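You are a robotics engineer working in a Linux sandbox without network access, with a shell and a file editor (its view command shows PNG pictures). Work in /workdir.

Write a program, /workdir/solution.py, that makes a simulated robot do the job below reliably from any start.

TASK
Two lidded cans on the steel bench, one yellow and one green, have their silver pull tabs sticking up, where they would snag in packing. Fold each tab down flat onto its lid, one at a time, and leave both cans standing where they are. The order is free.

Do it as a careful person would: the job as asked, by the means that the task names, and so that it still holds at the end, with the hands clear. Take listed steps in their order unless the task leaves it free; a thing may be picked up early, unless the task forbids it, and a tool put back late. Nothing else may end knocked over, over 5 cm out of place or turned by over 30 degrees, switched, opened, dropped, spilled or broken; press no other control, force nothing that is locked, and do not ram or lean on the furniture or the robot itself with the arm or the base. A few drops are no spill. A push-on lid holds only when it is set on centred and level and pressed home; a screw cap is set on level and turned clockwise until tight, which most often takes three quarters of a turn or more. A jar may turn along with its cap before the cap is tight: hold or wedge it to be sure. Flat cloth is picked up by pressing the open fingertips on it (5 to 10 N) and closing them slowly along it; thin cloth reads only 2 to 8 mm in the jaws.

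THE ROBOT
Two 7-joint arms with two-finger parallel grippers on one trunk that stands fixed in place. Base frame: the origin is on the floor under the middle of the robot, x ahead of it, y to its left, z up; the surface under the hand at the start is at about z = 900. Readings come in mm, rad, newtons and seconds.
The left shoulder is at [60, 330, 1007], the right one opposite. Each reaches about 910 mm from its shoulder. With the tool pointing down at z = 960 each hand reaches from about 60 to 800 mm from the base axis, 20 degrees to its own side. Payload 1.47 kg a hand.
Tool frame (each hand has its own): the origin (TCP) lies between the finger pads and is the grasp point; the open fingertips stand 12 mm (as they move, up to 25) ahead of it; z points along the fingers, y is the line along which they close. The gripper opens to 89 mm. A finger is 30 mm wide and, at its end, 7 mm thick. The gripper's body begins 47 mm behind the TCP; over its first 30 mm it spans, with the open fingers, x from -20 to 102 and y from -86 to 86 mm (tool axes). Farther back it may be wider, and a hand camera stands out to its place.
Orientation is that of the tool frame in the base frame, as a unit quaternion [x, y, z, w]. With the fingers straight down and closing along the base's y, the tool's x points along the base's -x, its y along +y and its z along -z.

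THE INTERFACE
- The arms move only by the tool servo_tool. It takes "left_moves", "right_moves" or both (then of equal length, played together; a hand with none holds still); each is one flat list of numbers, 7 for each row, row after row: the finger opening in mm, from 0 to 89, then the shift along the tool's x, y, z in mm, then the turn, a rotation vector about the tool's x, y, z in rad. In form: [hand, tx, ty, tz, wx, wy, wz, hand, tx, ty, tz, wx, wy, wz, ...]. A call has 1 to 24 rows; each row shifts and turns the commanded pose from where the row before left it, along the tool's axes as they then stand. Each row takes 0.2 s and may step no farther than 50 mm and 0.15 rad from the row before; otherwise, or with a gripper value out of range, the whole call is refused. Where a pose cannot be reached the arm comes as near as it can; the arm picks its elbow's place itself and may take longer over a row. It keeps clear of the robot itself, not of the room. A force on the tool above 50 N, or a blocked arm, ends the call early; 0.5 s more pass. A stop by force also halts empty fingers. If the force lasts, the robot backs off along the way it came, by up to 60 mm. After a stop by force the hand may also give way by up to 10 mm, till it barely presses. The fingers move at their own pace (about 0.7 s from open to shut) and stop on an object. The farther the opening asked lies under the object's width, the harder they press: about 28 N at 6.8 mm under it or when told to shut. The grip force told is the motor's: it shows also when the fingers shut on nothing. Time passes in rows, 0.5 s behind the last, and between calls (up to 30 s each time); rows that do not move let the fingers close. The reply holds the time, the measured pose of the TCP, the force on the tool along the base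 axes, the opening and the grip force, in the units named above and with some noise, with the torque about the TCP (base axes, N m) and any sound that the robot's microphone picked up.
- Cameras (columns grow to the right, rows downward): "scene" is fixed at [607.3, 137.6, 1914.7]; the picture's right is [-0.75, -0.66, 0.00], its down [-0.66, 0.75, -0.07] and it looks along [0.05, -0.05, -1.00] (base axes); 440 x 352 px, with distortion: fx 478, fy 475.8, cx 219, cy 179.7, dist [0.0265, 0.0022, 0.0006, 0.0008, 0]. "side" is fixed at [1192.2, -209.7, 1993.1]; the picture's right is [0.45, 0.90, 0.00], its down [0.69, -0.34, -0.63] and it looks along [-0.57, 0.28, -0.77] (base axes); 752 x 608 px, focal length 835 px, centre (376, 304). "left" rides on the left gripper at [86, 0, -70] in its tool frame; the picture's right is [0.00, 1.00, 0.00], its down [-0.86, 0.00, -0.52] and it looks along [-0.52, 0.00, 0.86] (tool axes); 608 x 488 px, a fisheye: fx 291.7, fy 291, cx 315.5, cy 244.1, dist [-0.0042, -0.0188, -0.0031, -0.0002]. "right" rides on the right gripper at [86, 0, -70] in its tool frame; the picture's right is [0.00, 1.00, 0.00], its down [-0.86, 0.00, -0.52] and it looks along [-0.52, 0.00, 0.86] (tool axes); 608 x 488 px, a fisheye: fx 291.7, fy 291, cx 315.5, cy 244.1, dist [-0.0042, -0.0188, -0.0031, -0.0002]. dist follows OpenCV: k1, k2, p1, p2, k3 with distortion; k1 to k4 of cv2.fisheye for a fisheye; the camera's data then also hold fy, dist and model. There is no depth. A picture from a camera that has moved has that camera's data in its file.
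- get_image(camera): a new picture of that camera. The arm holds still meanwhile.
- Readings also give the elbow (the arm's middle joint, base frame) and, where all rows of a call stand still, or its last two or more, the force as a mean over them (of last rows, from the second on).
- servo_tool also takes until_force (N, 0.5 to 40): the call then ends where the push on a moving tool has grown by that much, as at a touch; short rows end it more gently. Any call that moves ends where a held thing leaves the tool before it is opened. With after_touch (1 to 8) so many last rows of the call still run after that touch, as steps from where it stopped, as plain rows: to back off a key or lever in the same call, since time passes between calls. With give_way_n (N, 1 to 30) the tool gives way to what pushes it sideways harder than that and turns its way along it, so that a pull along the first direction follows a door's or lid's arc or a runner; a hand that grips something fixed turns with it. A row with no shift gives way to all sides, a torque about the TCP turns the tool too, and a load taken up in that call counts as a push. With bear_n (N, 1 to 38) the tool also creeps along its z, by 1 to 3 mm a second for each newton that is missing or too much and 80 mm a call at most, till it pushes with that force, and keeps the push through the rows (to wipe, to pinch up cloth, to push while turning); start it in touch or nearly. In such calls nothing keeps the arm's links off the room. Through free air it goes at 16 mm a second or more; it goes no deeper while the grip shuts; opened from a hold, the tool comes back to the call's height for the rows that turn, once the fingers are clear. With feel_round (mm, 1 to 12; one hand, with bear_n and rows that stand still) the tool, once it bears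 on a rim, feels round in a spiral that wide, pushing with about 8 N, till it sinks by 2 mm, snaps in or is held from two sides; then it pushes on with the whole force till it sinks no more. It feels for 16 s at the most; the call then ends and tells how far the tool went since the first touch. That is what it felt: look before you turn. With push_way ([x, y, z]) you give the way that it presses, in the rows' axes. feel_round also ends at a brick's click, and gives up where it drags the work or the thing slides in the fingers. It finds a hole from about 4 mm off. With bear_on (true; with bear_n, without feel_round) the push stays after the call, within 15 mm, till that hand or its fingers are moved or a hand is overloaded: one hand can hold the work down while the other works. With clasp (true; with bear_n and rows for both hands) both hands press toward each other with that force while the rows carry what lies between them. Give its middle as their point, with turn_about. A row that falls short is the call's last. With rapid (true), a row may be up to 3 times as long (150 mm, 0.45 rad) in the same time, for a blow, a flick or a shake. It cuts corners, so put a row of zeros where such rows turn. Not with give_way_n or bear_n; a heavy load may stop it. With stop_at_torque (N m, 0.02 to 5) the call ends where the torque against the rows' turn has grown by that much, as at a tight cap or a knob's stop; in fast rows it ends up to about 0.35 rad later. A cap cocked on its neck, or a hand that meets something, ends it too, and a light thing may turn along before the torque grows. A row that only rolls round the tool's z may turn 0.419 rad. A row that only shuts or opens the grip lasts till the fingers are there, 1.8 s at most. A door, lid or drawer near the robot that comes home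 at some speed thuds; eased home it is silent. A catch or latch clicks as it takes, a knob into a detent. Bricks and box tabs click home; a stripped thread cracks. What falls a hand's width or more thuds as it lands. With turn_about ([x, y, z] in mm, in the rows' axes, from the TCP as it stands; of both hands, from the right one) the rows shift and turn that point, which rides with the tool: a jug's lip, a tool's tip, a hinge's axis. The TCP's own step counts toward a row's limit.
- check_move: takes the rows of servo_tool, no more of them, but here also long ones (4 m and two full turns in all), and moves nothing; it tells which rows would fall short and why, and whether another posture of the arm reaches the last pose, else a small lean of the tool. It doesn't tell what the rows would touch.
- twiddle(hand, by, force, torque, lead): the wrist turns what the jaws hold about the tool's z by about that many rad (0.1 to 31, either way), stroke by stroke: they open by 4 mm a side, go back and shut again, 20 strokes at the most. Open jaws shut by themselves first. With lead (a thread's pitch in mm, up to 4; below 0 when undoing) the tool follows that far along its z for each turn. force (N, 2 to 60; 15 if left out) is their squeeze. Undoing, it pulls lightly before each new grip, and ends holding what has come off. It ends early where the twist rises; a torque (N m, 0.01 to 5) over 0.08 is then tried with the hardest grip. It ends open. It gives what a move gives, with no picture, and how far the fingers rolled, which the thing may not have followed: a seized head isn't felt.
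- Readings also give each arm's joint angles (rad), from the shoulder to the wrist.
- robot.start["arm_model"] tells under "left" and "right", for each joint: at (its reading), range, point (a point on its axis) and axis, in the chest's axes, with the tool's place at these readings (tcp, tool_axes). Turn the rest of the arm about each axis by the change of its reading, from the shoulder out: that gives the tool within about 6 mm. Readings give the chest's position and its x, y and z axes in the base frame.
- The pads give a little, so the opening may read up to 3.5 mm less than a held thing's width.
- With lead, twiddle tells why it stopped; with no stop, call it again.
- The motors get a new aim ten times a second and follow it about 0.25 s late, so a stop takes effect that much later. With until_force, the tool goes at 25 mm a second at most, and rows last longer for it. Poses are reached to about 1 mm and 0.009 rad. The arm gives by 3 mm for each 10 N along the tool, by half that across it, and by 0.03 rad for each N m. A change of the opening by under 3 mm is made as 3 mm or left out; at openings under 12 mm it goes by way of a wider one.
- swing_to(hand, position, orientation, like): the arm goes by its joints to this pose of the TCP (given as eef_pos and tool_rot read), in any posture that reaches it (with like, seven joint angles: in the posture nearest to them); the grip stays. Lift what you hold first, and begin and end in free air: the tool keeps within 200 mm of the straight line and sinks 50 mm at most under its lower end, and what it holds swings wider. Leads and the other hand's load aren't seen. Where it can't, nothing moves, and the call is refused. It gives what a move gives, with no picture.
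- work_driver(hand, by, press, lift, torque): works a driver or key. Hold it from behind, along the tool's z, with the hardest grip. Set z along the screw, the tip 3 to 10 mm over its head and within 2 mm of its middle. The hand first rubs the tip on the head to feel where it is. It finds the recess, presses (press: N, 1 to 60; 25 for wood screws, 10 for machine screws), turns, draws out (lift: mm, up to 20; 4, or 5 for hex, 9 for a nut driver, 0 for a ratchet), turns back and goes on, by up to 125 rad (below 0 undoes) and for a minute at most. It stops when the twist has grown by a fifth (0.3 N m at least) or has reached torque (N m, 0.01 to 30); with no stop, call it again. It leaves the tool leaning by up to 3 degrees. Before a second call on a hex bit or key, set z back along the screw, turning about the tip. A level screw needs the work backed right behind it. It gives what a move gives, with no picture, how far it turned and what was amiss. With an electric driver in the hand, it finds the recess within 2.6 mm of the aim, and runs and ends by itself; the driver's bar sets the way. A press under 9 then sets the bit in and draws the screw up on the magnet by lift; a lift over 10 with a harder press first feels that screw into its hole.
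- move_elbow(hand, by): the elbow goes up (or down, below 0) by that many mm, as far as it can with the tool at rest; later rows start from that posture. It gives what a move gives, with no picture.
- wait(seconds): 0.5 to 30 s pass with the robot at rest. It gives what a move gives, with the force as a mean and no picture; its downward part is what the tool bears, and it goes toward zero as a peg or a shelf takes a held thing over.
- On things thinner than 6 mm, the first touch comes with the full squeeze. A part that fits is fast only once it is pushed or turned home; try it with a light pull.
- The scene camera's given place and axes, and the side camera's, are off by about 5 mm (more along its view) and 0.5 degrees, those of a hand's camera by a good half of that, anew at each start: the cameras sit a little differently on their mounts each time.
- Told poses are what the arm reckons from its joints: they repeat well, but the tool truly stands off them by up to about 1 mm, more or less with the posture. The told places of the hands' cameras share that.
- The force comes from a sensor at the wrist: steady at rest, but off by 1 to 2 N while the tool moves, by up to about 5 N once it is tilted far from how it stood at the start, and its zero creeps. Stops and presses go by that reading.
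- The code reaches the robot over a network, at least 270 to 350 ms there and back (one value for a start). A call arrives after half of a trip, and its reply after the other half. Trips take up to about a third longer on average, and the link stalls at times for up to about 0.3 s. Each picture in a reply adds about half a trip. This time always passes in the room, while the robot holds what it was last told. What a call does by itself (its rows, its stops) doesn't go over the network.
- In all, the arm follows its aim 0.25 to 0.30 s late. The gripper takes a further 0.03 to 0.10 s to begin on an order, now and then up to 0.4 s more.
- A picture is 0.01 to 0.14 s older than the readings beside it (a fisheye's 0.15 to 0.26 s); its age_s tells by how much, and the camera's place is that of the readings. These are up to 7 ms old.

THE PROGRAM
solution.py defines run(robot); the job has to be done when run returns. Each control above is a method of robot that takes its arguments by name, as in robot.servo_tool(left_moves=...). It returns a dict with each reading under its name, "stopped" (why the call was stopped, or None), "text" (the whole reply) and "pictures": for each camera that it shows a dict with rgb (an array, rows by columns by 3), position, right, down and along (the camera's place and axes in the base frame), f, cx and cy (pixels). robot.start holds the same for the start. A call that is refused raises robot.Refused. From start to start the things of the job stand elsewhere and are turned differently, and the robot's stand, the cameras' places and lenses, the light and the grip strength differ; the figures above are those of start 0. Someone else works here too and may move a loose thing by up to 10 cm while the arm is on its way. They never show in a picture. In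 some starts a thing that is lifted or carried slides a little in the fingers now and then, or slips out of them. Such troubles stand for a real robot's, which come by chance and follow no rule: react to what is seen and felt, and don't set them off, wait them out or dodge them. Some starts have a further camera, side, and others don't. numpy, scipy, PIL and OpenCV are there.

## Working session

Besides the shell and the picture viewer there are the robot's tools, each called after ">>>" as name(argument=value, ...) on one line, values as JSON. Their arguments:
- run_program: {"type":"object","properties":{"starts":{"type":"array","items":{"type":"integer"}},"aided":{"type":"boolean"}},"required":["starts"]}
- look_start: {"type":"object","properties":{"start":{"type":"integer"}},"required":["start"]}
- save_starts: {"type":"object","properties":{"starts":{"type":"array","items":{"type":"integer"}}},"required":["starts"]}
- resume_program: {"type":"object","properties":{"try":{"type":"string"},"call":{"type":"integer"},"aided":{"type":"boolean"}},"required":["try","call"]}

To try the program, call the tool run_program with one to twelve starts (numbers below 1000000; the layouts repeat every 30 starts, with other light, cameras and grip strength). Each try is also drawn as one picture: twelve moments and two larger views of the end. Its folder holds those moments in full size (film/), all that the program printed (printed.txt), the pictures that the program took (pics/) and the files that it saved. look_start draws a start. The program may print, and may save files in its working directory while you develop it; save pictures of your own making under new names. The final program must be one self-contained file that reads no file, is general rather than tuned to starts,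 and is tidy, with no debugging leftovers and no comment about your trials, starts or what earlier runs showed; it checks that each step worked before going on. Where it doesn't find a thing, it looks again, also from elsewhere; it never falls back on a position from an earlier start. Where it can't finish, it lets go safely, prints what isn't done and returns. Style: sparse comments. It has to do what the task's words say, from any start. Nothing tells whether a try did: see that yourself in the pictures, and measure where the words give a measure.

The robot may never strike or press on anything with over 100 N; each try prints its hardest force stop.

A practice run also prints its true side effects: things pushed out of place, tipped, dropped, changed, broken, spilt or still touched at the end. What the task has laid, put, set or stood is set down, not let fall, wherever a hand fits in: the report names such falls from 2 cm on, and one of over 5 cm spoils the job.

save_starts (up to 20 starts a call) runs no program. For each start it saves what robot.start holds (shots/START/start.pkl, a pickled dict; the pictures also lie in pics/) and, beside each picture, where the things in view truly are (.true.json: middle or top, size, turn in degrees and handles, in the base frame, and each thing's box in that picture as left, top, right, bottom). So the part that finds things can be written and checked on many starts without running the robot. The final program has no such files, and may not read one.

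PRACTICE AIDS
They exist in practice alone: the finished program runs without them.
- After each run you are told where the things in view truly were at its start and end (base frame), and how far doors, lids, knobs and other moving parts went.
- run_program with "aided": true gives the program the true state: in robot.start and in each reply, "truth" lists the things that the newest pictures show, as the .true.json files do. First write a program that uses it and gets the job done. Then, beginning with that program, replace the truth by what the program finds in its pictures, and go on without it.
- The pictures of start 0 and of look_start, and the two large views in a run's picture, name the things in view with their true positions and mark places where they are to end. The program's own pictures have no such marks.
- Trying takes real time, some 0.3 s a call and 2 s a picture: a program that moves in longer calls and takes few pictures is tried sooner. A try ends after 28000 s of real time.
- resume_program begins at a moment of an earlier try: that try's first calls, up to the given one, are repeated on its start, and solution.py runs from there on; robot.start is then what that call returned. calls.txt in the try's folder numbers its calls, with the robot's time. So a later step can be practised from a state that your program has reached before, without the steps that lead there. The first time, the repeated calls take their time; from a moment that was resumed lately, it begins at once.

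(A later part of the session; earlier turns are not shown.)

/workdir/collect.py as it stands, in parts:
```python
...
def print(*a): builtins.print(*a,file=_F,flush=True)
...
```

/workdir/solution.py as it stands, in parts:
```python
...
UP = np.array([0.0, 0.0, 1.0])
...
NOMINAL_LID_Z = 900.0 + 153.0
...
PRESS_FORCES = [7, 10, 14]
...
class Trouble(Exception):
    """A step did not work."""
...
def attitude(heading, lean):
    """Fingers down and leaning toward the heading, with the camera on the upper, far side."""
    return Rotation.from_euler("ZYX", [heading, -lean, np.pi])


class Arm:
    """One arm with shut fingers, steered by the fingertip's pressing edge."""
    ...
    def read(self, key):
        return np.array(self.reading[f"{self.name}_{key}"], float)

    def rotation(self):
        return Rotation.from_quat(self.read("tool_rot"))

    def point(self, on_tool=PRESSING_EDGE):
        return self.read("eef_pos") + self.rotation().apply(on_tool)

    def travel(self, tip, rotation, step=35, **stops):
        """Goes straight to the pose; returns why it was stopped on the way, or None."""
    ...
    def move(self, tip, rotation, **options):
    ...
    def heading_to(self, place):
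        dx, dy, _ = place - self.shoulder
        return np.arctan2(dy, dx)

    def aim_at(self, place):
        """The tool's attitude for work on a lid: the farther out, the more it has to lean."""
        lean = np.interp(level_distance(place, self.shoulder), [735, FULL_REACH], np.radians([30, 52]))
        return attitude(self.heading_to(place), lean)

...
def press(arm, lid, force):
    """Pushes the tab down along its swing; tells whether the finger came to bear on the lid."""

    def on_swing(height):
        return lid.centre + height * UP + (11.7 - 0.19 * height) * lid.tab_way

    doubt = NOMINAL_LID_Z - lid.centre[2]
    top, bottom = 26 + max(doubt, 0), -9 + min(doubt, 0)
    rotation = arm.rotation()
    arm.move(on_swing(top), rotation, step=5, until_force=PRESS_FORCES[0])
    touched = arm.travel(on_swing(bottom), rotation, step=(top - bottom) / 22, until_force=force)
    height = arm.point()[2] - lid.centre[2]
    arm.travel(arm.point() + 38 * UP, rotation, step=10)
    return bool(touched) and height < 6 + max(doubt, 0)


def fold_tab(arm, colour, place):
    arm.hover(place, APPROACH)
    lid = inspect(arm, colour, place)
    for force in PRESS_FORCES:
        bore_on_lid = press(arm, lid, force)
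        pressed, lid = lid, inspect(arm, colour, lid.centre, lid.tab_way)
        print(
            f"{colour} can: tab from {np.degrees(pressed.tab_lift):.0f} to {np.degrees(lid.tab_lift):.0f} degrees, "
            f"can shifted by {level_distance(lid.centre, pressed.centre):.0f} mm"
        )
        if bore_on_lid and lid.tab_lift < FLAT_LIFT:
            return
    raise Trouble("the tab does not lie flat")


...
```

View /workdir/runs/007_start44/film.png

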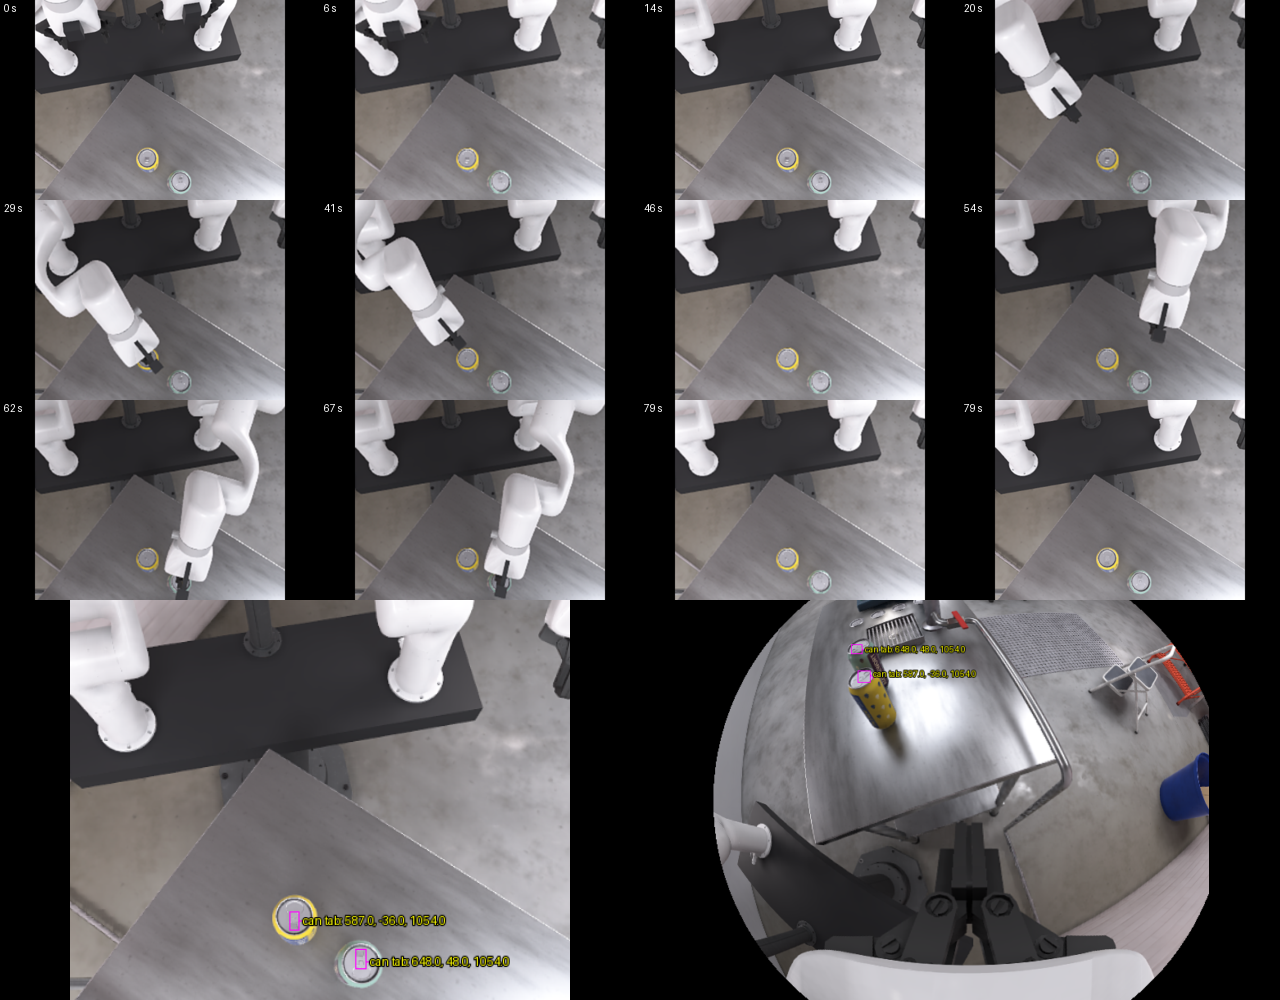

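```bash
cd /workdir && cp solution.py good_v1.py && cut -c1-150 runs/007_start30/calls.txt | head -45
```

```text
1 3.4 s servo_tool
2 6.5 s servo_tool
3 9.9 s servo_tool
4 13.0 s servo_tool
5 13.4 s get_image
6 13.9 s get_image
7 14.4 s get_image
8 14.9 s get_image
9 20.7 s servo_tool
10 22.2 s servo_tool
11 22.6 s get_image
12 24.4 s servo_tool
13 24.8 s get_image
14 28.9 s servo_tool
15 34.3 s servo_tool
16 36.2 s servo_tool
17 38.1 s servo_tool
18 38.5 s get_image
19 40.3 s servo_tool
20 40.8 s get_image
21 43.1 s servo_tool
22 46.8 s servo_tool
23 47.2 s get_image
24 47.7 s get_image
25 48.3 s get_image
26 48.7 s get_image
27 53.5 s servo_tool
28 55.0 s servo_tool
29 55.4 s get_image
30 57.1 s servo_tool
31 57.5 s get_image
32 61.8 s servo_tool
33 67.2 s servo_tool
34 69.1 s servo_tool
35 71.8 s servo_tool
36 72.1 s get_image
37 74.8 s servo_tool
38 75.2 s get_image
39 77.6 s servo_tool
40 80.7 s servo_tool
```

```bash
cd /workdir && cat > fault1.py <<'E'

_survey,_press,_inspect=survey,press,inspect
rng=np.random.default_rng()
count={'press':0}
def survey(robot,arms,colour,station):
    p=_survey(robot,arms,colour,station)
    count['press']=0; count['colour']=colour
    a=rng.uniform(0,2*np.pi)
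    q=p+100*np.array([np.cos(a),np.sin(a),0])*(station==0)
    print('survey',p,'told',q.round())
    return q
def press(arm,lid,force):
    count['press']+=1
    if count['press']==1:
        if count['colour']=='yellow':
            r=_press(arm,lid._replace(tab_way=-1.3*lid.tab_way),force)
        else:
            R=arm.rotation()
            arm.move(lid.centre*[1,1,0]+(1053+26)*UP+9*lid.tab_way,R,step=10)
            arm.travel(lid.centre*[1,1,0]+(1053+6.5)*UP+11*lid.tab_way,R,step=2,until_force=7)
            arm.travel(arm.point()+38*UP,R,step=10); r=True
    else: r=_press(arm,lid,force)
    print('  true',[t['now'] for t in arm.reading.get('truth',[]) if t['name']=='can tab'],r)
    return r
E
cat good_v1.py fault1.py > solution.py
```

```text
(no output)
```

>>> run_program(starts=[17,21,24,27,28], aided=true)

```text
start 17: the program ran to its end; ended at 172 s after 93 calls; force stops 0; side effects: none; picture: runs/008_start17/film.png
truly, at the start (base frame, mm): can tab middle [579.0, -153.0, 1061.0], turned to 40.0 degrees (shut 0.0, open 85.0); can tab middle [630.0, -52.0, 1061.0], turned to 40.0 degrees (shut 0.0, open 85.0); pilsner can middle [583.0, -147.0, 978.0], turned 149.0 degrees; dark ale can middle [632.0, -59.0, 978.0], turned -52.0 degrees
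truly, at the end (base frame, mm): can tab middle [577.0, -156.0, 1054.0], turned to -0.0 degrees (shut 0.0, open 85.0); can tab middle [629.0, -49.0, 1054.0], turned to -0.0 degrees (shut 0.0, open 85.0); pilsner can middle [583.0, -147.0, 978.0], turned 149.0 degrees
truly, parts that move: can tab turns from 0 (shut) to 85 (open) degrees: 40 at the start, -0 to 40 on the way, -0 at the end; can tab turns from 0 (shut) to 85 (open) degrees: 40 at the start, -0 to 40 on the way, -0 at the end; beer valve turns from 0 (shut) to 90 (open) degrees: 0 at the start, 0 to 0 on the way, 0 at the end; filler lever turns from 0 (shut) to 45 (open) degrees: 0 at the start, 0 to 0 on the way, 0 at the end; can tab turns from 0 (shut) to 85 (open) degrees: 40 at the start, 40 to 40 on the way, 40 at the end; can tab turns from 0 (shut) to 85 (open) degrees: -0 at the start, -0 to -0 on the way, -0 at the end
survey [ 585. -150. 1053.] told [ 582. -250. 1053.]
  true [40.0, 40.0] True
yellow can: tab from 40 to 40 degrees, can shifted by 1 mm
  true [-0.0, 40.0] True
yellow can: tab from 40 to 0 degrees, can shifted by 0 mm
survey [ 635.  -60. 1053.] told [ 685. -147. 1053.]
  true [-0.0, 23.5] True
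green can: tab from 35 to 20 degrees, can shifted by 1 mm
  true [-0.0, -0.0] False
green can: tab from 20 to 0 degrees, can shifted by 1 mm
  true [-0.0, -0.0] False
green can: tab from 0 to 0 degrees, can shifted by 0 mm
green can: the tab does not lie flat
survey [ 630.  -60. 1053.] told [ 630.  -60. 1053.]
  true [-0.0, -0.0] True
green can: tab from 0 to 0 degrees, can shifted by 0 mm
Both tabs lie flat.

start 21: the program ran to its end; ended at 113 s after 62 calls; force stops 0; side effects: none; picture: runs/008_start21/film.png
truly, at the start (base frame, mm): can tab middle [466.0, -132.0, 1061.0], turned to 40.0 degrees (shut 0.0, open 85.0); can tab middle [588.0, 6.0, 1061.0], turned to 40.0 degrees (shut 0.0, open 85.0); dark ale can middle [581.0, 5.0, 978.0], turned -155.0 degrees; pilsner can middle [468.0, -124.0, 978.0], turned 161.0 degrees
truly, at the end (base frame, mm): can tab middle [465.0, -134.0, 1054.0], turned to -0.0 degrees (shut 0.0, open 85.0); can tab middle [591.0, 6.0, 1054.0], turned to -0.0 degrees (shut 0.0, open 85.0); pilsner can middle [468.0, -124.0, 978.0], turned 161.0 degrees
truly, parts that move: can tab turns from 0 (shut) to 85 (open) degrees: 40 at the start, -0 to 40 on the way, -0 at the end; can tab turns from 0 (shut) to 85 (open) degrees: 40 at the start, -0 to 40 on the way, -0 at the end; beer valve turns from 0 (shut) to 90 (open) degrees: 0 at the start, 0 to 0 on the way, 0 at the end; can tab turns from 0 (shut) to 85 (open) degrees: 40 at the start, 40 to 40 on the way, 40 at the end; filler lever turns from 0 (shut) to 45 (open) degrees: 0 at the start, 0 to 0 on the way, 0 at the end
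survey [ 470. -125. 1053.] told [ 542. -194. 1053.]
  true [40.0, 40.0] True
yellow can: tab from 35 to 40 degrees, can shifted by 0 mm
  true [-0.0, 40.0] True
yellow can: tab from 40 to 0 degrees, can shifted by 0 mm
survey [ 580.    5. 1053.] told [ 567.  104. 1053.]
  true [-0.0, 25.0] True
green can: tab from 40 to 15 degrees, can shifted by 0 mm
  true [-0.0, -0.0] True
green can: tab from 15 to 0 degrees, can shifted by 0 mm
Both tabs lie flat.

start 24: the program ran to its end; ended at 94 s after 55 calls; force stops 0; side effects: none; picture: runs/008_start24/film.png
truly, at the start (base frame, mm): can tab middle [531.0, -242.0, 1061.0], turned to 40.0 degrees (shut 0.0, open 85.0); can tab middle [519.0, 0.0, 1061.0], turned to 40.0 degrees (shut 0.0, open 85.0); dark ale can middle [522.0, 7.0, 978.0], turned 89.0 degrees; pilsner can middle [532.0, -235.0, 978.0], turned 171.0 degrees
truly, at the end (base frame, mm): can tab middle [530.0, -245.0, 1054.0], turned to -0.0 degrees (shut 0.0, open 85.0); can tab middle [518.0, -3.0, 1054.0], turned to 0.2 degrees (shut 0.0, open 85.0); pilsner can middle [532.0, -235.0, 978.0], turned 171.0 degrees
truly, parts that move: can tab turns from 0 (shut) to 85 (open) degrees: 40 at the start, -0 to 40 on the way, -0 at the end; can tab turns from 0 (shut) to 85 (open) degrees: 40 at the start, 0.2 to 40 on the way, 0.2 at the end; beer valve turns from 0 (shut) to 90 (open) degrees: 0 at the start, 0 to 0 on the way, 0 at the end; filler lever turns from 0 (shut) to 45 (open) degrees: 0 at the start, 0 to 0 on the way, 0 at the end; can tab turns from 0 (shut) to 85 (open) degrees: 40 at the start, 40 to 40 on the way, 40 at the end
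survey [ 535. -230. 1053.] told [ 607. -160. 1053.]
  true [40.0, 40.0] True
yellow can: tab from 40 to 45 degrees, can shifted by 0 mm
  true [-0.0, 40.0] True
yellow can: tab from 45 to 0 degrees, can shifted by 0 mm
survey [ 530.   10. 1053.] told [ 625.   41. 1053.]
  true [-0.0, 0.2] True
green can: tab from 40 to 0 degrees, can shifted by 0 mm
Both tabs lie flat.

start 27: the program ran to its end; ended at 118 s after 62 calls; force stops 0; side effects: none; picture: runs/008_start27/film.png
truly, at the start (base frame, mm): can tab middle [629.0, -77.0, 1061.0], turned to 40.0 degrees (shut 0.0, open 85.0); can tab middle [575.0, 8.0, 1061.0], turned to 40.0 degrees (shut 0.0, open 85.0); dark ale can middle [568.0, 6.0, 978.0], turned -150.0 degrees; pilsner can middle [622.0, -80.0, 978.0], turned -71.0 degrees
truly, at the end (base frame, mm): can tab middle [631.0, -76.0, 1054.0], turned to -0.0 degrees (shut 0.0, open 85.0); can tab middle [578.0, 8.0, 1054.0], turned to -0.0 degrees (shut 0.0, open 85.0)
truly, parts that move: can tab turns from 0 (shut) to 85 (open) degrees: 40 at the start, 40 to 40 on the way, 40 at the end; can tab turns from 0 (shut) to 85 (open) degrees: 40 at the start, -0 to 40 on the way, -0 at the end; beer valve turns from 0 (shut) to 90 (open) degrees: 0 at the start, 0 to 0 on the way, 0 at the end; filler lever turns from 0 (shut) to 45 (open) degrees: 0 at the start, 0 to 0 on the way, 0 at the end; can tab turns from 0 (shut) to 85 (open) degrees: -0 at the start, -0 to -0 on the way, -0 at the end
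survey [ 620.  -80. 1053.] told [ 600. -178. 1053.]
  true [40.0, 40.0] True
yellow can: tab from 40 to 45 degrees, can shifted by 0 mm
  true [-0.0, 40.0] True
yellow can: tab from 45 to 0 degrees, can shifted by 1 mm
survey [ 570.    5. 1053.] told [ 619.   92. 1053.]
  true [-0.0, 25.4] True
green can: tab from 45 to 20 degrees, can shifted by 0 mm
  true [-0.0, -0.0] True
green can: tab from 20 to 0 degrees, can shifted by 0 mm
Both tabs lie flat.

start 28: the program ran to its end; ended at 117 s after 62 calls; force stops 0; side effects: none; picture: runs/008_start28/film.png
truly, at the start (base frame, mm): can tab middle [559.0, -89.0, 1061.0], turned to 40.0 degrees (shut 0.0, open 85.0); can tab middle [581.0, 45.0, 1061.0], turned to 40.0 degrees (shut 0.0, open 85.0); dark ale can middle [582.0, 38.0, 978.0], turned -64.0 degrees; pilsner can middle [554.0, -83.0, 978.0], turned -143.0 degrees
truly, at the end (base frame, mm): can tab middle [561.0, -92.0, 1054.0], turned to -0.0 degrees (shut 0.0, open 85.0); can tab middle [581.0, 48.0, 1054.0], turned to -0.0 degrees (shut 0.0, open 85.0); pilsner can middle [554.0, -83.0, 978.0], turned -143.0 degrees
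truly, parts that move: can tab turns from 0 (shut) to 85 (open) degrees: 40 at the start, -0 to 40 on the way, -0 at the end; can tab turns from 0 (shut) to 85 (open) degrees: 40 at the start, -0 to 40 on the way, -0 at the end; beer valve turns from 0 (shut) to 90 (open) degrees: 0 at the start, 0 to 0 on the way, 0 at the end; filler lever turns from 0 (shut) to 45 (open) degrees: 0 at the start, 0 to 0 on the way, 0 at the end
survey [ 550.  -90. 1053.] told [ 455. -120. 1053.]
  true [40.0, 40.0] True
yellow can: tab from 35 to 30 degrees, can shifted by 1 mm
  true [-0.0, 40.0] True
yellow can: tab from 30 to 0 degrees, can shifted by 0 mm
survey [ 580.   35. 1053.] told [ 668.  -12. 1053.]
  true [-0.0, 26.5] True
green can: tab from 40 to 25 degrees, can shifted by 0 mm
  true [-0.0, -0.0] True
green can: tab from 25 to 0 degrees, can shifted by 1 mm
Both tabs lie flat.
```

```bash
cd /workdir && cat > fault2.py <<'E'

_survey,_press,_travel,_run=survey,press,Arm.travel,run
def travel(self,tip,rotation,step=35,**stops):
    r=_travel(self,tip,rotation,step,**stops)
    if stops and step<4: print('  press',self.name,stops,'stopped' if r else None,'aim z',tip[2].round(1),'z',self.point()[2].round(1),'F',self.read('ft_force'),[t['now'] for t in self.reading.get('truth',[]) if t['name']=='can tab'])
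    return r
Arm.travel=travel
def press(arm,lid,force):
    print('  lid',lid.centre.round(1))
    r=_press(arm,lid,force)
    if arm.name=='right' or True:
        if not STEEP[0]:
            for f in (10,14): _press(arm,lid,f)
    return r
STEEP=[False]
def survey(robot,arms,colour,station):
    p=_survey(robot,arms,colour,station); print('survey',station,p)
    STEEP[0]=colour=='yellow'
    n=calls[colour]=calls.get(colour,0)+1
    if colour=='green' and n<3: raise Trouble('injected')
    return p
calls={}
_aim=Arm.aim_at
Arm.aim_at=lambda self,place: attitude(self.heading_to(place),np.radians(52)) if STEEP[0] else _aim(self,place)
def run(robot):
    robot.start['pictures'].pop('side',None)
    _run(robot)
E
cat good_v1.py fault2.py > solution.py
```

```text
(no output)
```

>>> run_program(starts=[17,13,14,2], aided=true)

```text
start 17: the program ran to its end; ended at 122 s after 62 calls; force stops 0; side effects: none; picture: runs/009_start17/film.png
truly, at the start (base frame, mm): can tab middle [579.0, -153.0, 1061.0], turned to 40.0 degrees (shut 0.0, open 85.0); can tab middle [630.0, -52.0, 1061.0], turned to 40.0 degrees (shut 0.0, open 85.0); pilsner can middle [583.0, -147.0, 978.0], turned 149.0 degrees; dark ale can middle [632.0, -59.0, 978.0], turned -52.0 degrees
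truly, at the end (base frame, mm): can tab middle [577.0, -156.0, 1054.0], turned to -0.0 degrees (shut 0.0, open 85.0); can tab middle [629.0, -49.0, 1054.0], turned to -0.0 degrees (shut 0.0, open 85.0); pilsner can middle [583.0, -147.0, 978.0], turned 149.0 degrees
truly, parts that move: can tab turns from 0 (shut) to 85 (open) degrees: 40 at the start, -0 to 40 on the way, -0 at the end; can tab turns from 0 (shut) to 85 (open) degrees: 40 at the start, -0 to 40 on the way, -0 at the end; beer valve turns from 0 (shut) to 90 (open) degrees: 0 at the start, 0 to 0 on the way, 0 at the end; filler lever turns from 0 (shut) to 45 (open) degrees: 0 at the start, 0 to 0 on the way, 0 at the end
survey 0 [ 580. -150. 1053.]
  lid [ 582.5 -147.4 1055.3]
  press right {'until_force': 7} stopped aim z 1044.0 z 1053.9 F [-0.3 -0.2  1.1] [-0.0, 40.0]
yellow can: tab from 50 to 5 degrees, can shifted by 0 mm
survey 0 [ 635.  -60. 1053.]
green can: injected
survey 1 [ 630.  -60. 1053.]
green can: injected
survey 2 [ 635.  -60. 1053.]
  lid [ 633.   -59.9 1056.5]
  press left {'until_force': 7} stopped aim z 1044.0 z 1053.9 F [0.  0.4 1.6] [-0.0, -0.0]
  press left {'until_force': 10} None aim z 1044.0 z 1053.9 F [ 0.8 -1.1  9.7] [-0.0, -0.0]
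  press left {'until_force': 14} None aim z 1044.0 z 1053.8 F [ 1.2 -0.7  8.6] [-0.0, -0.0]
green can: tab from 35 to 0 degrees, can shifted by 0 mm
Both tabs lie flat.

start 13: the program ran to its end; ended at 126 s after 62 calls; force stops 0; side effects: none; picture: runs/009_start13/film.png
truly, at the start (base frame, mm): can tab middle [713.0, 16.0, 1061.0], turned to 40.0 degrees (shut 0.0, open 85.0); can tab middle [602.0, 194.0, 1061.0], turned to 40.0 degrees (shut 0.0, open 85.0); dark ale can middle [595.0, 192.0, 978.0], turned -144.0 degrees
truly, at the end (base frame, mm): can tab middle [711.0, 13.0, 1054.0], turned to -0.0 degrees (shut 0.0, open 85.0); can tab middle [605.0, 195.0, 1054.0], turned to -0.0 degrees (shut 0.0, open 85.0); dark ale can middle [595.0, 192.0, 978.0], turned -144.0 degrees
truly, parts that move: can tab turns from 0 (shut) to 85 (open) degrees: 40 at the start, -0 to 40 on the way, -0 at the end; can tab turns from 0 (shut) to 85 (open) degrees: 40 at the start, -0 to 40 on the way, -0 at the end; filler lever turns from 0 (shut) to 45 (open) degrees: 0 at the start, 0 to 0 on the way, 0 at the end; beer valve turns from 0 (shut) to 90 (open) degrees: 0 at the start, 0 to 0 on the way, 0 at the end; can tab turns from 0 (shut) to 85 (open) degrees: -0 at the start, -0 to -0 on the way, -0 at the end
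survey 0 [ 720.   25. 1053.]
  lid [ 716.5   21.6 1058.9]
  press left {'until_force': 7} stopped aim z 1044.0 z 1054.1 F [0.1 0.5 0.1] [-0.0, 40.0]
yellow can: tab from 35 to 0 degrees, can shifted by 0 mm
survey 0 [ 595.  195. 1053.]
green can: injected
survey 1 [ 595.  195. 1053.]
green can: injected
survey 2 [ 595.  195. 1053.]
  lid [ 595.6  191.5 1056. ]
  press right {'until_force': 7} stopped aim z 1044.0 z 1053.9 F [0.4 0.3 0.8] [-0.0, -0.0]
  press right {'until_force': 10} None aim z 1044.0 z 1053.7 F [-1.3 -0.3  9.1] [-0.0, -0.0]
  press right {'until_force': 14} None aim z 1044.0 z 1053.7 F [-0.8 -0.6  8. ] [-0.0, -0.0]
green can: tab from 45 to 0 degrees, can shifted by 0 mm
Both tabs lie flat.

start 14: the program ran to its end; ended at 123 s after 62 calls; force stops 0; side effects: none; picture: runs/009_start14/film.png
truly, at the start (base frame, mm): can tab middle [584.0, -36.0, 1061.0], turned to 40.0 degrees (shut 0.0, open 85.0); can tab middle [651.0, 48.0, 1061.0], turned to 40.0 degrees (shut 0.0, open 85.0); pilsner can middle [577.0, -34.0, 978.0], turned -103.0 degrees; dark ale can middle [659.0, 47.0, 978.0], turned 12.0 degrees
truly, at the end (base frame, mm): can tab middle [587.0, -36.0, 1054.0], turned to -0.0 degrees (shut 0.0, open 85.0); can tab middle [648.0, 48.0, 1054.0], turned to -0.0 degrees (shut 0.0, open 85.0)
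truly, parts that move: can tab turns from 0 (shut) to 85 (open) degrees: 40 at the start, -0 to 40 on the way, -0 at the end; can tab turns from 0 (shut) to 85 (open) degrees: 40 at the start, -0 to 40 on the way, -0 at the end; beer valve turns from 0 (shut) to 90 (open) degrees: 0 at the start, 0 to 0 on the way, 0 at the end; filler lever turns from 0 (shut) to 45 (open) degrees: 0 at the start, 0 to 0 on the way, 0 at the end
survey 0 [ 575.  -30. 1053.]
  lid [ 578.1  -32.4 1047. ]
  press right {'until_force': 7} stopped aim z 1038.0 z 1054.4 F [ 1.5 -1.1  0.5] [-0.0, 40.0]
yellow can: tab from 40 to 5 degrees, can shifted by 1 mm
survey 0 [ 660.   50. 1053.]
green can: injected
survey 1 [ 660.   50. 1053.]
green can: injected
survey 2 [ 660.   50. 1053.]
  lid [ 658.6   47.1 1046.6]
  press right {'until_force': 7} stopped aim z 1037.6 z 1053.9 F [ 0.9 -0.9  0.7] [-0.0, -0.0]
  press right {'until_force': 10} stopped aim z 1037.6 z 1054.0 F [ 0.4 -0.7  0.7] [-0.0, -0.0]
  press right {'until_force': 14} stopped aim z 1037.6 z 1054.3 F [ 1.1 -0.3  0.6] [-0.0, -0.0]
green can: tab from 40 to 0 degrees, can shifted by 0 mm
Both tabs lie flat.

start 2: the program ran to its end; ended at 124 s after 62 calls; force stops 0; side effects: none; picture: runs/009_start2/film.png
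truly, at the start (base frame, mm): can tab middle [644.0, -105.0, 1061.0], turned to 40.0 degrees (shut 0.0, open 85.0); can tab middle [684.0, 77.0, 1061.0], turned to 40.0 degrees (shut 0.0, open 85.0)
truly, at the end (base frame, mm): can tab middle [642.0, -108.0, 1054.0], turned to -0.0 degrees (shut 0.0, open 85.0); can tab middle [682.0, 80.0, 1054.0], turned to -0.0 degrees (shut 0.0, open 85.0)
truly, parts that move: can tab turns from 0 (shut) to 85 (open) degrees: 40 at the start, -0 to 40 on the way, -0 at the end; can tab turns from 0 (shut) to 85 (open) degrees: 40 at the start, -0 to 40 on the way, -0 at the end; beer valve turns from 0 (shut) to 90 (open) degrees: 0 at the start, 0 to 0 on the way, 0 at the end; filler lever turns from 0 (shut) to 45 (open) degrees: 0 at the start, 0 to 0 on the way, 0 at the end; can tab turns from 0 (shut) to 85 (open) degrees: -0 at the start, -0 to -0 on the way, -0 at the end
survey 0 [ 650. -105. 1053.]
  lid [ 648.9  -98.2 1050.3]
  press right {'until_force': 7} stopped aim z 1041.3 z 1054.5 F [-0.1  0.1  1.1] [-0.0, 40.0]
yellow can: tab from 50 to 0 degrees, can shifted by 0 mm
survey 0 [ 690.   65. 1053.]
green can: injected
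survey 1 [ 690.   70. 1053.]
green can: injected
survey 2 [ 690.   65. 1053.]
  lid [ 689.4   71.2 1049.7]
  press right {'until_force': 7} stopped aim z 1040.7 z 1054.6 F [-0.4 -0.1  0.7] [-0.0, -0.0]
  press right {'until_force': 10} stopped aim z 1040.7 z 1054.6 F [-0.4 -0.2  1. ] [-0.0, -0.0]
  press right {'until_force': 14} None aim z 1040.7 z 1054.3 F [-0.6 -1.7 12.3] [-0.0, -0.0]
green can: tab from 35 to 0 degrees, can shifted by 1 mm
Both tabs lie flat.
```

```bash
cd /workdir && cp good_v1.py solution.py && python3 - <<'E'
s=open('solution.py').read()
old=s[s.index("    doubt = NOMINAL_LID_Z - lid.centre[2]"):s.index("def fold_tab")]
new='''    # The camera judges height poorly, so the stroke spans both the measured and the nominal lid.
    doubt = NOMINAL_LID_Z - lid.centre[2]
    top, bottom = 26 + max(doubt, 0), -15 + min(doubt, 0)
    rotation = arm.aim_at(lid.centre)
    arm.move(on_swing(top), rotation, step=5, until_force=PRESS_FORCES[0])
    stopped = arm.travel(on_swing(bottom), rotation, step=(top - bottom) / 22, until_force=force)
    bearing = bool(stopped) or arm.read("ft_force")[2] > force / 2
    height = arm.point()[2] - lid.centre[2]
    arm.travel(arm.point() + 42 * UP, rotation, step=10)
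    return bearing and height < 6 + max(doubt, 0)


'''
s=s.replace(old,new)
open('solution.py','w').write(s)
E
cp solution.py good_v2.py; python3 -m pyflakes solution.py 2>/dev/null; awk 'length>120' solution.py
```

```text
(no output)
```

>>> run_program(starts=[1008,2019,3020,4012,5003,6024,7016,8007,9028,10019])

```text
start 1008: the program ran to its end; ended at 77 s after 40 calls; force stops 0; side effects: none; picture: runs/010_start1008/film.png
truly, at the start (base frame, mm): can tab middle [695.0, 45.0, 1061.0], turned to 40.0 degrees (shut 0.0, open 85.0); can tab middle [563.0, 247.0, 1061.0], turned to 40.0 degrees (shut 0.0, open 85.0); dark ale can middle [559.0, 241.0, 978.0], turned -105.0 degrees
truly, at the end (base frame, mm): can tab middle [698.0, 46.0, 1054.0], turned to -0.0 degrees (shut 0.0, open 85.0); can tab middle [565.0, 249.0, 1054.0], turned to -0.0 degrees (shut 0.0, open 85.0); dark ale can middle [559.0, 241.0, 978.0], turned -105.0 degrees
truly, parts that move: can tab turns from 0 (shut) to 85 (open) degrees: 40 at the start, -0 to 40 on the way, -0 at the end; can tab turns from 0 (shut) to 85 (open) degrees: 40 at the start, -0 to 40 on the way, -0 at the end; filler lever turns from 0 (shut) to 45 (open) degrees: 0 at the start, 0 to 0 on the way, 0 at the end; beer valve turns from 0 (shut) to 90 (open) degrees: 0 at the start, 0 to 0 on the way, 0 at the end
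yellow can: tab from 45 to 0 degrees, can shifted by 0 mm
green can: tab from 45 to 0 degrees, can shifted by 0 mm
Both tabs lie flat.

start 2019: the program ran to its end; ended at 75 s after 40 calls; force stops 0; side effects: none; picture: runs/010_start2019/film.png
truly, at the start (base frame, mm): can tab middle [632.0, -78.0, 1061.0], turned to 40.0 degrees (shut 0.0, open 85.0); can tab middle [604.0, 133.0, 1061.0], turned to 40.0 degrees (shut 0.0, open 85.0); pilsner can middle [629.0, -71.0, 978.0], turned -163.0 degrees; dark ale can middle [607.0, 140.0, 978.0], turned 90.0 degrees
truly, at the end (base frame, mm): can tab middle [632.0, -81.0, 1054.0], turned to -0.0 degrees (shut 0.0, open 85.0); can tab middle [603.0, 130.0, 1054.0], turned to -0.0 degrees (shut 0.0, open 85.0); dark ale can middle [607.0, 140.0, 978.0], turned 90.0 degrees
truly, parts that move: can tab turns from 0 (shut) to 85 (open) degrees: 40 at the start, -0 to 40 on the way, -0 at the end; can tab turns from 0 (shut) to 85 (open) degrees: 40 at the start, -0 to 40 on the way, -0 at the end; beer valve turns from 0 (shut) to 90 (open) degrees: 0 at the start, 0 to 0 on the way, 0 at the end; filler lever turns from 0 (shut) to 45 (open) degrees: 0 at the start, 0 to 0 on the way, 0 at the end
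yellow can: tab from 40 to 0 degrees, can shifted by 1 mm
green can: tab from 40 to 0 degrees, can shifted by 0 mm
Both tabs lie flat.

start 3020: the program ran to its end; ended at 77 s after 40 calls; force stops 0; side effects: none; picture: runs/010_start3020/film.png
truly, at the start (base frame, mm): can tab middle [647.0, -115.0, 1061.0], turned to 40.0 degrees (shut 0.0, open 85.0); can tab middle [690.0, 57.0, 1061.0], turned to 40.0 degrees (shut 0.0, open 85.0); pilsner can middle [643.0, -108.0, 978.0], turned -148.0 degrees
truly, at the end (base frame, mm): can tab middle [649.0, -117.0, 1054.0], turned to -0.0 degrees (shut 0.0, open 85.0); can tab middle [690.0, 60.0, 1054.0], turned to -0.0 degrees (shut 0.0, open 85.0)
truly, parts that move: can tab turns from 0 (shut) to 85 (open) degrees: 40 at the start, -0 to 40 on the way, -0 at the end; can tab turns from 0 (shut) to 85 (open) degrees: 40 at the start, -0 to 40 on the way, -0 at the end; beer valve turns from 0 (shut) to 90 (open) degrees: 0 at the start, 0 to 0 on the way, 0 at the end; filler lever turns from 0 (shut) to 45 (open) degrees: 0 at the start, 0 to 0 on the way, 0 at the end; seamer lift lever turns from 0 (shut) to 70 (open) degrees: -0 at the start, -0 to -0 on the way, -0 at the end
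yellow can: tab from 35 to 0 degrees, can shifted by 1 mm
green can: tab from 40 to 0 degrees, can shifted by 0 mm
Both tabs lie flat.

start 4012: the program ran to its end; ended at 77 s after 40 calls; force stops 0; side effects: none; picture: runs/010_start4012/film.png
truly, at the start (base frame, mm): can tab middle [631.0, -29.0, 1061.0], turned to 40.0 degrees (shut 0.0, open 85.0); can tab middle [623.0, 237.0, 1061.0], turned to 40.0 degrees (shut 0.0, open 85.0); dark ale can middle [629.0, 232.0, 978.0], turned -18.0 degrees
truly, at the end (base frame, mm): can tab middle [629.0, -32.0, 1054.0], turned to -0.0 degrees (shut 0.0, open 85.0); can tab middle [621.0, 239.0, 1054.0], turned to -0.0 degrees (shut 0.0, open 85.0); dark ale can middle [629.0, 232.0, 978.0], turned -18.0 degrees
truly, parts that move: can tab turns from 0 (shut) to 85 (open) degrees: 40 at the start, -0 to 40 on the way, -0 at the end; can tab turns from 0 (shut) to 85 (open) degrees: 40 at the start, -0 to 40 on the way, -0 at the end; beer valve turns from 0 (shut) to 90 (open) degrees: 0 at the start, 0 to 0 on the way, 0 at the end; filler lever turns from 0 (shut) to 45 (open) degrees: 0 at the start, 0 to 0 on the way, 0 at the end
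yellow can: tab from 45 to 0 degrees, can shifted by 1 mm
green can: tab from 40 to 0 degrees, can shifted by 0 mm
Both tabs lie flat.

start 5003: the program ran to its end; ended at 77 s after 40 calls; force stops 0; side effects: none; picture: runs/010_start5003/film.png
truly, at the start (base frame, mm): can tab middle [526.0, -180.0, 1061.0], turned to 40.0 degrees (shut 0.0, open 85.0); can tab middle [601.0, 37.0, 1061.0], turned to 40.0 degrees (shut 0.0, open 85.0); dark ale can middle [607.0, 33.0, 978.0], turned -7.0 degrees; pilsner can middle [518.0, -182.0, 978.0], turned -80.0 degrees
truly, at the end (base frame, mm): can tab middle [529.0, -180.0, 1054.0], turned to -0.0 degrees (shut 0.0, open 85.0); can tab middle [598.0, 38.0, 1054.0], turned to -0.0 degrees (shut 0.0, open 85.0); pilsner can middle [518.0, -182.0, 978.0], turned -80.0 degrees
truly, parts that move: can tab turns from 0 (shut) to 85 (open) degrees: 40 at the start, -0 to 40 on the way, -0 at the end; can tab turns from 0 (shut) to 85 (open) degrees: 40 at the start, -0 to 40 on the way, -0 at the end; beer valve turns from 0 (shut) to 90 (open) degrees: 0 at the start, 0 to 0 on the way, 0 at the end; filler lever turns from 0 (shut) to 45 (open) degrees: 0 at the start, 0 to 0 on the way, 0 at the end
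yellow can: tab from 35 to 5 degrees, can shifted by 0 mm
green can: tab from 65 to 0 degrees, can shifted by 0 mm
Both tabs lie flat.

start 6024: the program ran to its end; ended at 75 s after 40 calls; force stops 0; side effects: none; picture: runs/010_start6024/film.png
truly, at the start (base frame, mm): can tab middle [531.0, -242.0, 1061.0], turned to 40.0 degrees (shut 0.0, open 85.0); can tab middle [519.0, 0.0, 1061.0], turned to 40.0 degrees (shut 0.0, open 85.0); dark ale can middle [522.0, 7.0, 978.0], turned 89.0 degrees; pilsner can middle [532.0, -235.0, 978.0], turned 171.0 degrees
truly, at the end (base frame, mm): can tab middle [530.0, -245.0, 1054.0], turned to -0.0 degrees (shut 0.0, open 85.0); can tab middle [518.0, -3.0, 1054.0], turned to -0.0 degrees (shut 0.0, open 85.0); pilsner can middle [532.0, -235.0, 978.0], turned 171.0 degrees
truly, parts that move: can tab turns from 0 (shut) to 85 (open) degrees: 40 at the start, -0 to 40 on the way, -0 at the end; can tab turns from 0 (shut) to 85 (open) degrees: 40 at the start, -0 to 40 on the way, -0 at the end; beer valve turns from 0 (shut) to 90 (open) degrees: 0 at the start, 0 to 0 on the way, 0 at the end; filler lever turns from 0 (shut) to 45 (open) degrees: 0 at the start, 0 to 0 on the way, 0 at the end
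yellow can: tab from 40 to 0 degrees, can shifted by 1 mm
green can: tab from 40 to 0 degrees, can shifted by 1 mm
Both tabs lie flat.

start 7016: the program ran to its end; ended at 75 s after 40 calls; force stops 0; side effects: none; picture: runs/010_start7016/film.png
truly, at the start (base frame, mm): can tab middle [615.0, -119.0, 1061.0], turned to 40.0 degrees (shut 0.0, open 85.0); can tab middle [540.0, 59.0, 1061.0], turned to 40.0 degrees (shut 0.0, open 85.0); pilsner can middle [610.0, -124.0, 978.0], turned -50.0 degrees; dark ale can middle [542.0, 52.0, 978.0], turned -53.0 degrees
truly, at the end (base frame, mm): can tab middle [618.0, -117.0, 1054.0], turned to -0.0 degrees (shut 0.0, open 85.0); can tab middle [539.0, 62.0, 1054.0], turned to -0.0 degrees (shut 0.0, open 85.0); pilsner can middle [610.0, -124.0, 978.0], turned -50.0 degrees; dark ale can middle [542.0, 52.0, 978.0], turned -53.0 degrees
truly, parts that move: can tab turns from 0 (shut) to 85 (open) degrees: 40 at the start, -0 to 40 on the way, -0 at the end; can tab turns from 0 (shut) to 85 (open) degrees: 40 at the start, -0 to 40 on the way, -0 at the end; beer valve turns from 0 (shut) to 90 (open) degrees: 0 at the start, 0 to 0 on the way, 0 at the end; filler lever turns from 0 (shut) to 45 (open) degrees: 0 at the start, 0 to 0 on the way, 0 at the end
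yellow can: tab from 40 to 0 degrees, can shifted by 0 mm
green can: tab from 35 to 0 degrees, can shifted by 0 mm
Both tabs lie flat.

start 8007: the program ran to its end; ended at 74 s after 40 calls; force stops 0; side effects: none; picture: runs/010_start8007/film.png
truly, at the start (base frame, mm): can tab middle [629.0, -77.0, 1061.0], turned to 40.0 degrees (shut 0.0, open 85.0); can tab middle [575.0, 8.0, 1061.0], turned to 40.0 degrees (shut 0.0, open 85.0); dark ale can middle [568.0, 6.0, 978.0], turned -150.0 degrees
truly, at the end (base frame, mm): can tab middle [632.0, -76.0, 1054.0], turned to -0.0 degrees (shut 0.0, open 85.0); can tab middle [578.0, 8.0, 1054.0], turned to -0.0 degrees (shut 0.0, open 85.0)
truly, parts that move: can tab turns from 0 (shut) to 85 (open) degrees: 40 at the start, -0 to 40 on the way, -0 at the end; can tab turns from 0 (shut) to 85 (open) degrees: 40 at the start, -0 to 40 on the way, -0 at the end; beer valve turns from 0 (shut) to 90 (open) degrees: 0 at the start, 0 to 0 on the way, 0 at the end; filler lever turns from 0 (shut) to 45 (open) degrees: 0 at the start, 0 to 0 on the way, 0 at the end
yellow can: tab from 40 to 0 degrees, can shifted by 1 mm
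green can: tab from 45 to 0 degrees, can shifted by 0 mm
Both tabs lie flat.

start 9028: the program ran to its end; ended at 75 s after 40 calls; force stops 0; side effects: none; picture: runs/010_start9028/film.png
truly, at the start (base frame, mm): can tab middle [559.0, -89.0, 1061.0], turned to 40.0 degrees (shut 0.0, open 85.0); can tab middle [581.0, 45.0, 1061.0], turned to 40.0 degrees (shut 0.0, open 85.0); pilsner can middle [554.0, -83.0, 978.0], turned -143.0 degrees; dark ale can middle [582.0, 38.0, 978.0], turned -64.0 degrees
truly, at the end (base frame, mm): can tab middle [561.0, -92.0, 1054.0], turned to -0.0 degrees (shut 0.0, open 85.0); can tab middle [581.0, 48.0, 1054.0], turned to -0.0 degrees (shut 0.0, open 85.0); pilsner can middle [554.0, -83.0, 978.0], turned -143.0 degrees
truly, parts that move: can tab turns from 0 (shut) to 85 (open) degrees: 40 at the start, -0 to 40 on the way, -0 at the end; can tab turns from 0 (shut) to 85 (open) degrees: 40 at the start, -0 to 40 on the way, -0 at the end; beer valve turns from 0 (shut) to 90 (open) degrees: 0 at the start, 0 to 0 on the way, 0 at the end; filler lever turns from 0 (shut) to 45 (open) degrees: 0 at the start, 0 to 0 on the way, 0 at the end
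yellow can: tab from 45 to 5 degrees, can shifted by 1 mm
green can: tab from 35 to 0 degrees, can shifted by 0 mm
Both tabs lie flat.

start 10019: the program ran to its end; ended at 77 s after 40 calls; force stops 0; side effects: none; picture: runs/010_start10019/film.png
truly, at the start (base frame, mm): can tab middle [641.0, -50.0, 1061.0], turned to 40.0 degrees (shut 0.0, open 85.0); can tab middle [647.0, 97.0, 1061.0], turned to 40.0 degrees (shut 0.0, open 85.0); dark ale can middle [640.0, 95.0, 978.0], turned -148.0 degrees; pilsner can middle [638.0, -42.0, 978.0], turned -159.0 degrees
truly, at the end (base frame, mm): can tab middle [642.0, -52.0, 1054.0], turned to -0.0 degrees (shut 0.0, open 85.0); can tab middle [650.0, 98.0, 1054.0], turned to -0.0 degrees (shut 0.0, open 85.0)
truly, parts that move: can tab turns from 0 (shut) to 85 (open) degrees: 40 at the start, -0 to 40 on the way, -0 at the end; can tab turns from 0 (shut) to 85 (open) degrees: 40 at the start, -0 to 40 on the way, -0 at the end; beer valve turns from 0 (shut) to 90 (open) degrees: 0 at the start, 0 to 0 on the way, 0 at the end; filler lever turns from 0 (shut) to 45 (open) degrees: 0 at the start, 0 to 0 on the way, 0 at the end
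yellow can: tab from 40 to 0 degrees, can shifted by 0 mm
green can: tab from 45 to 0 degrees, can shifted by 0 mm
Both tabs lie flat.
```

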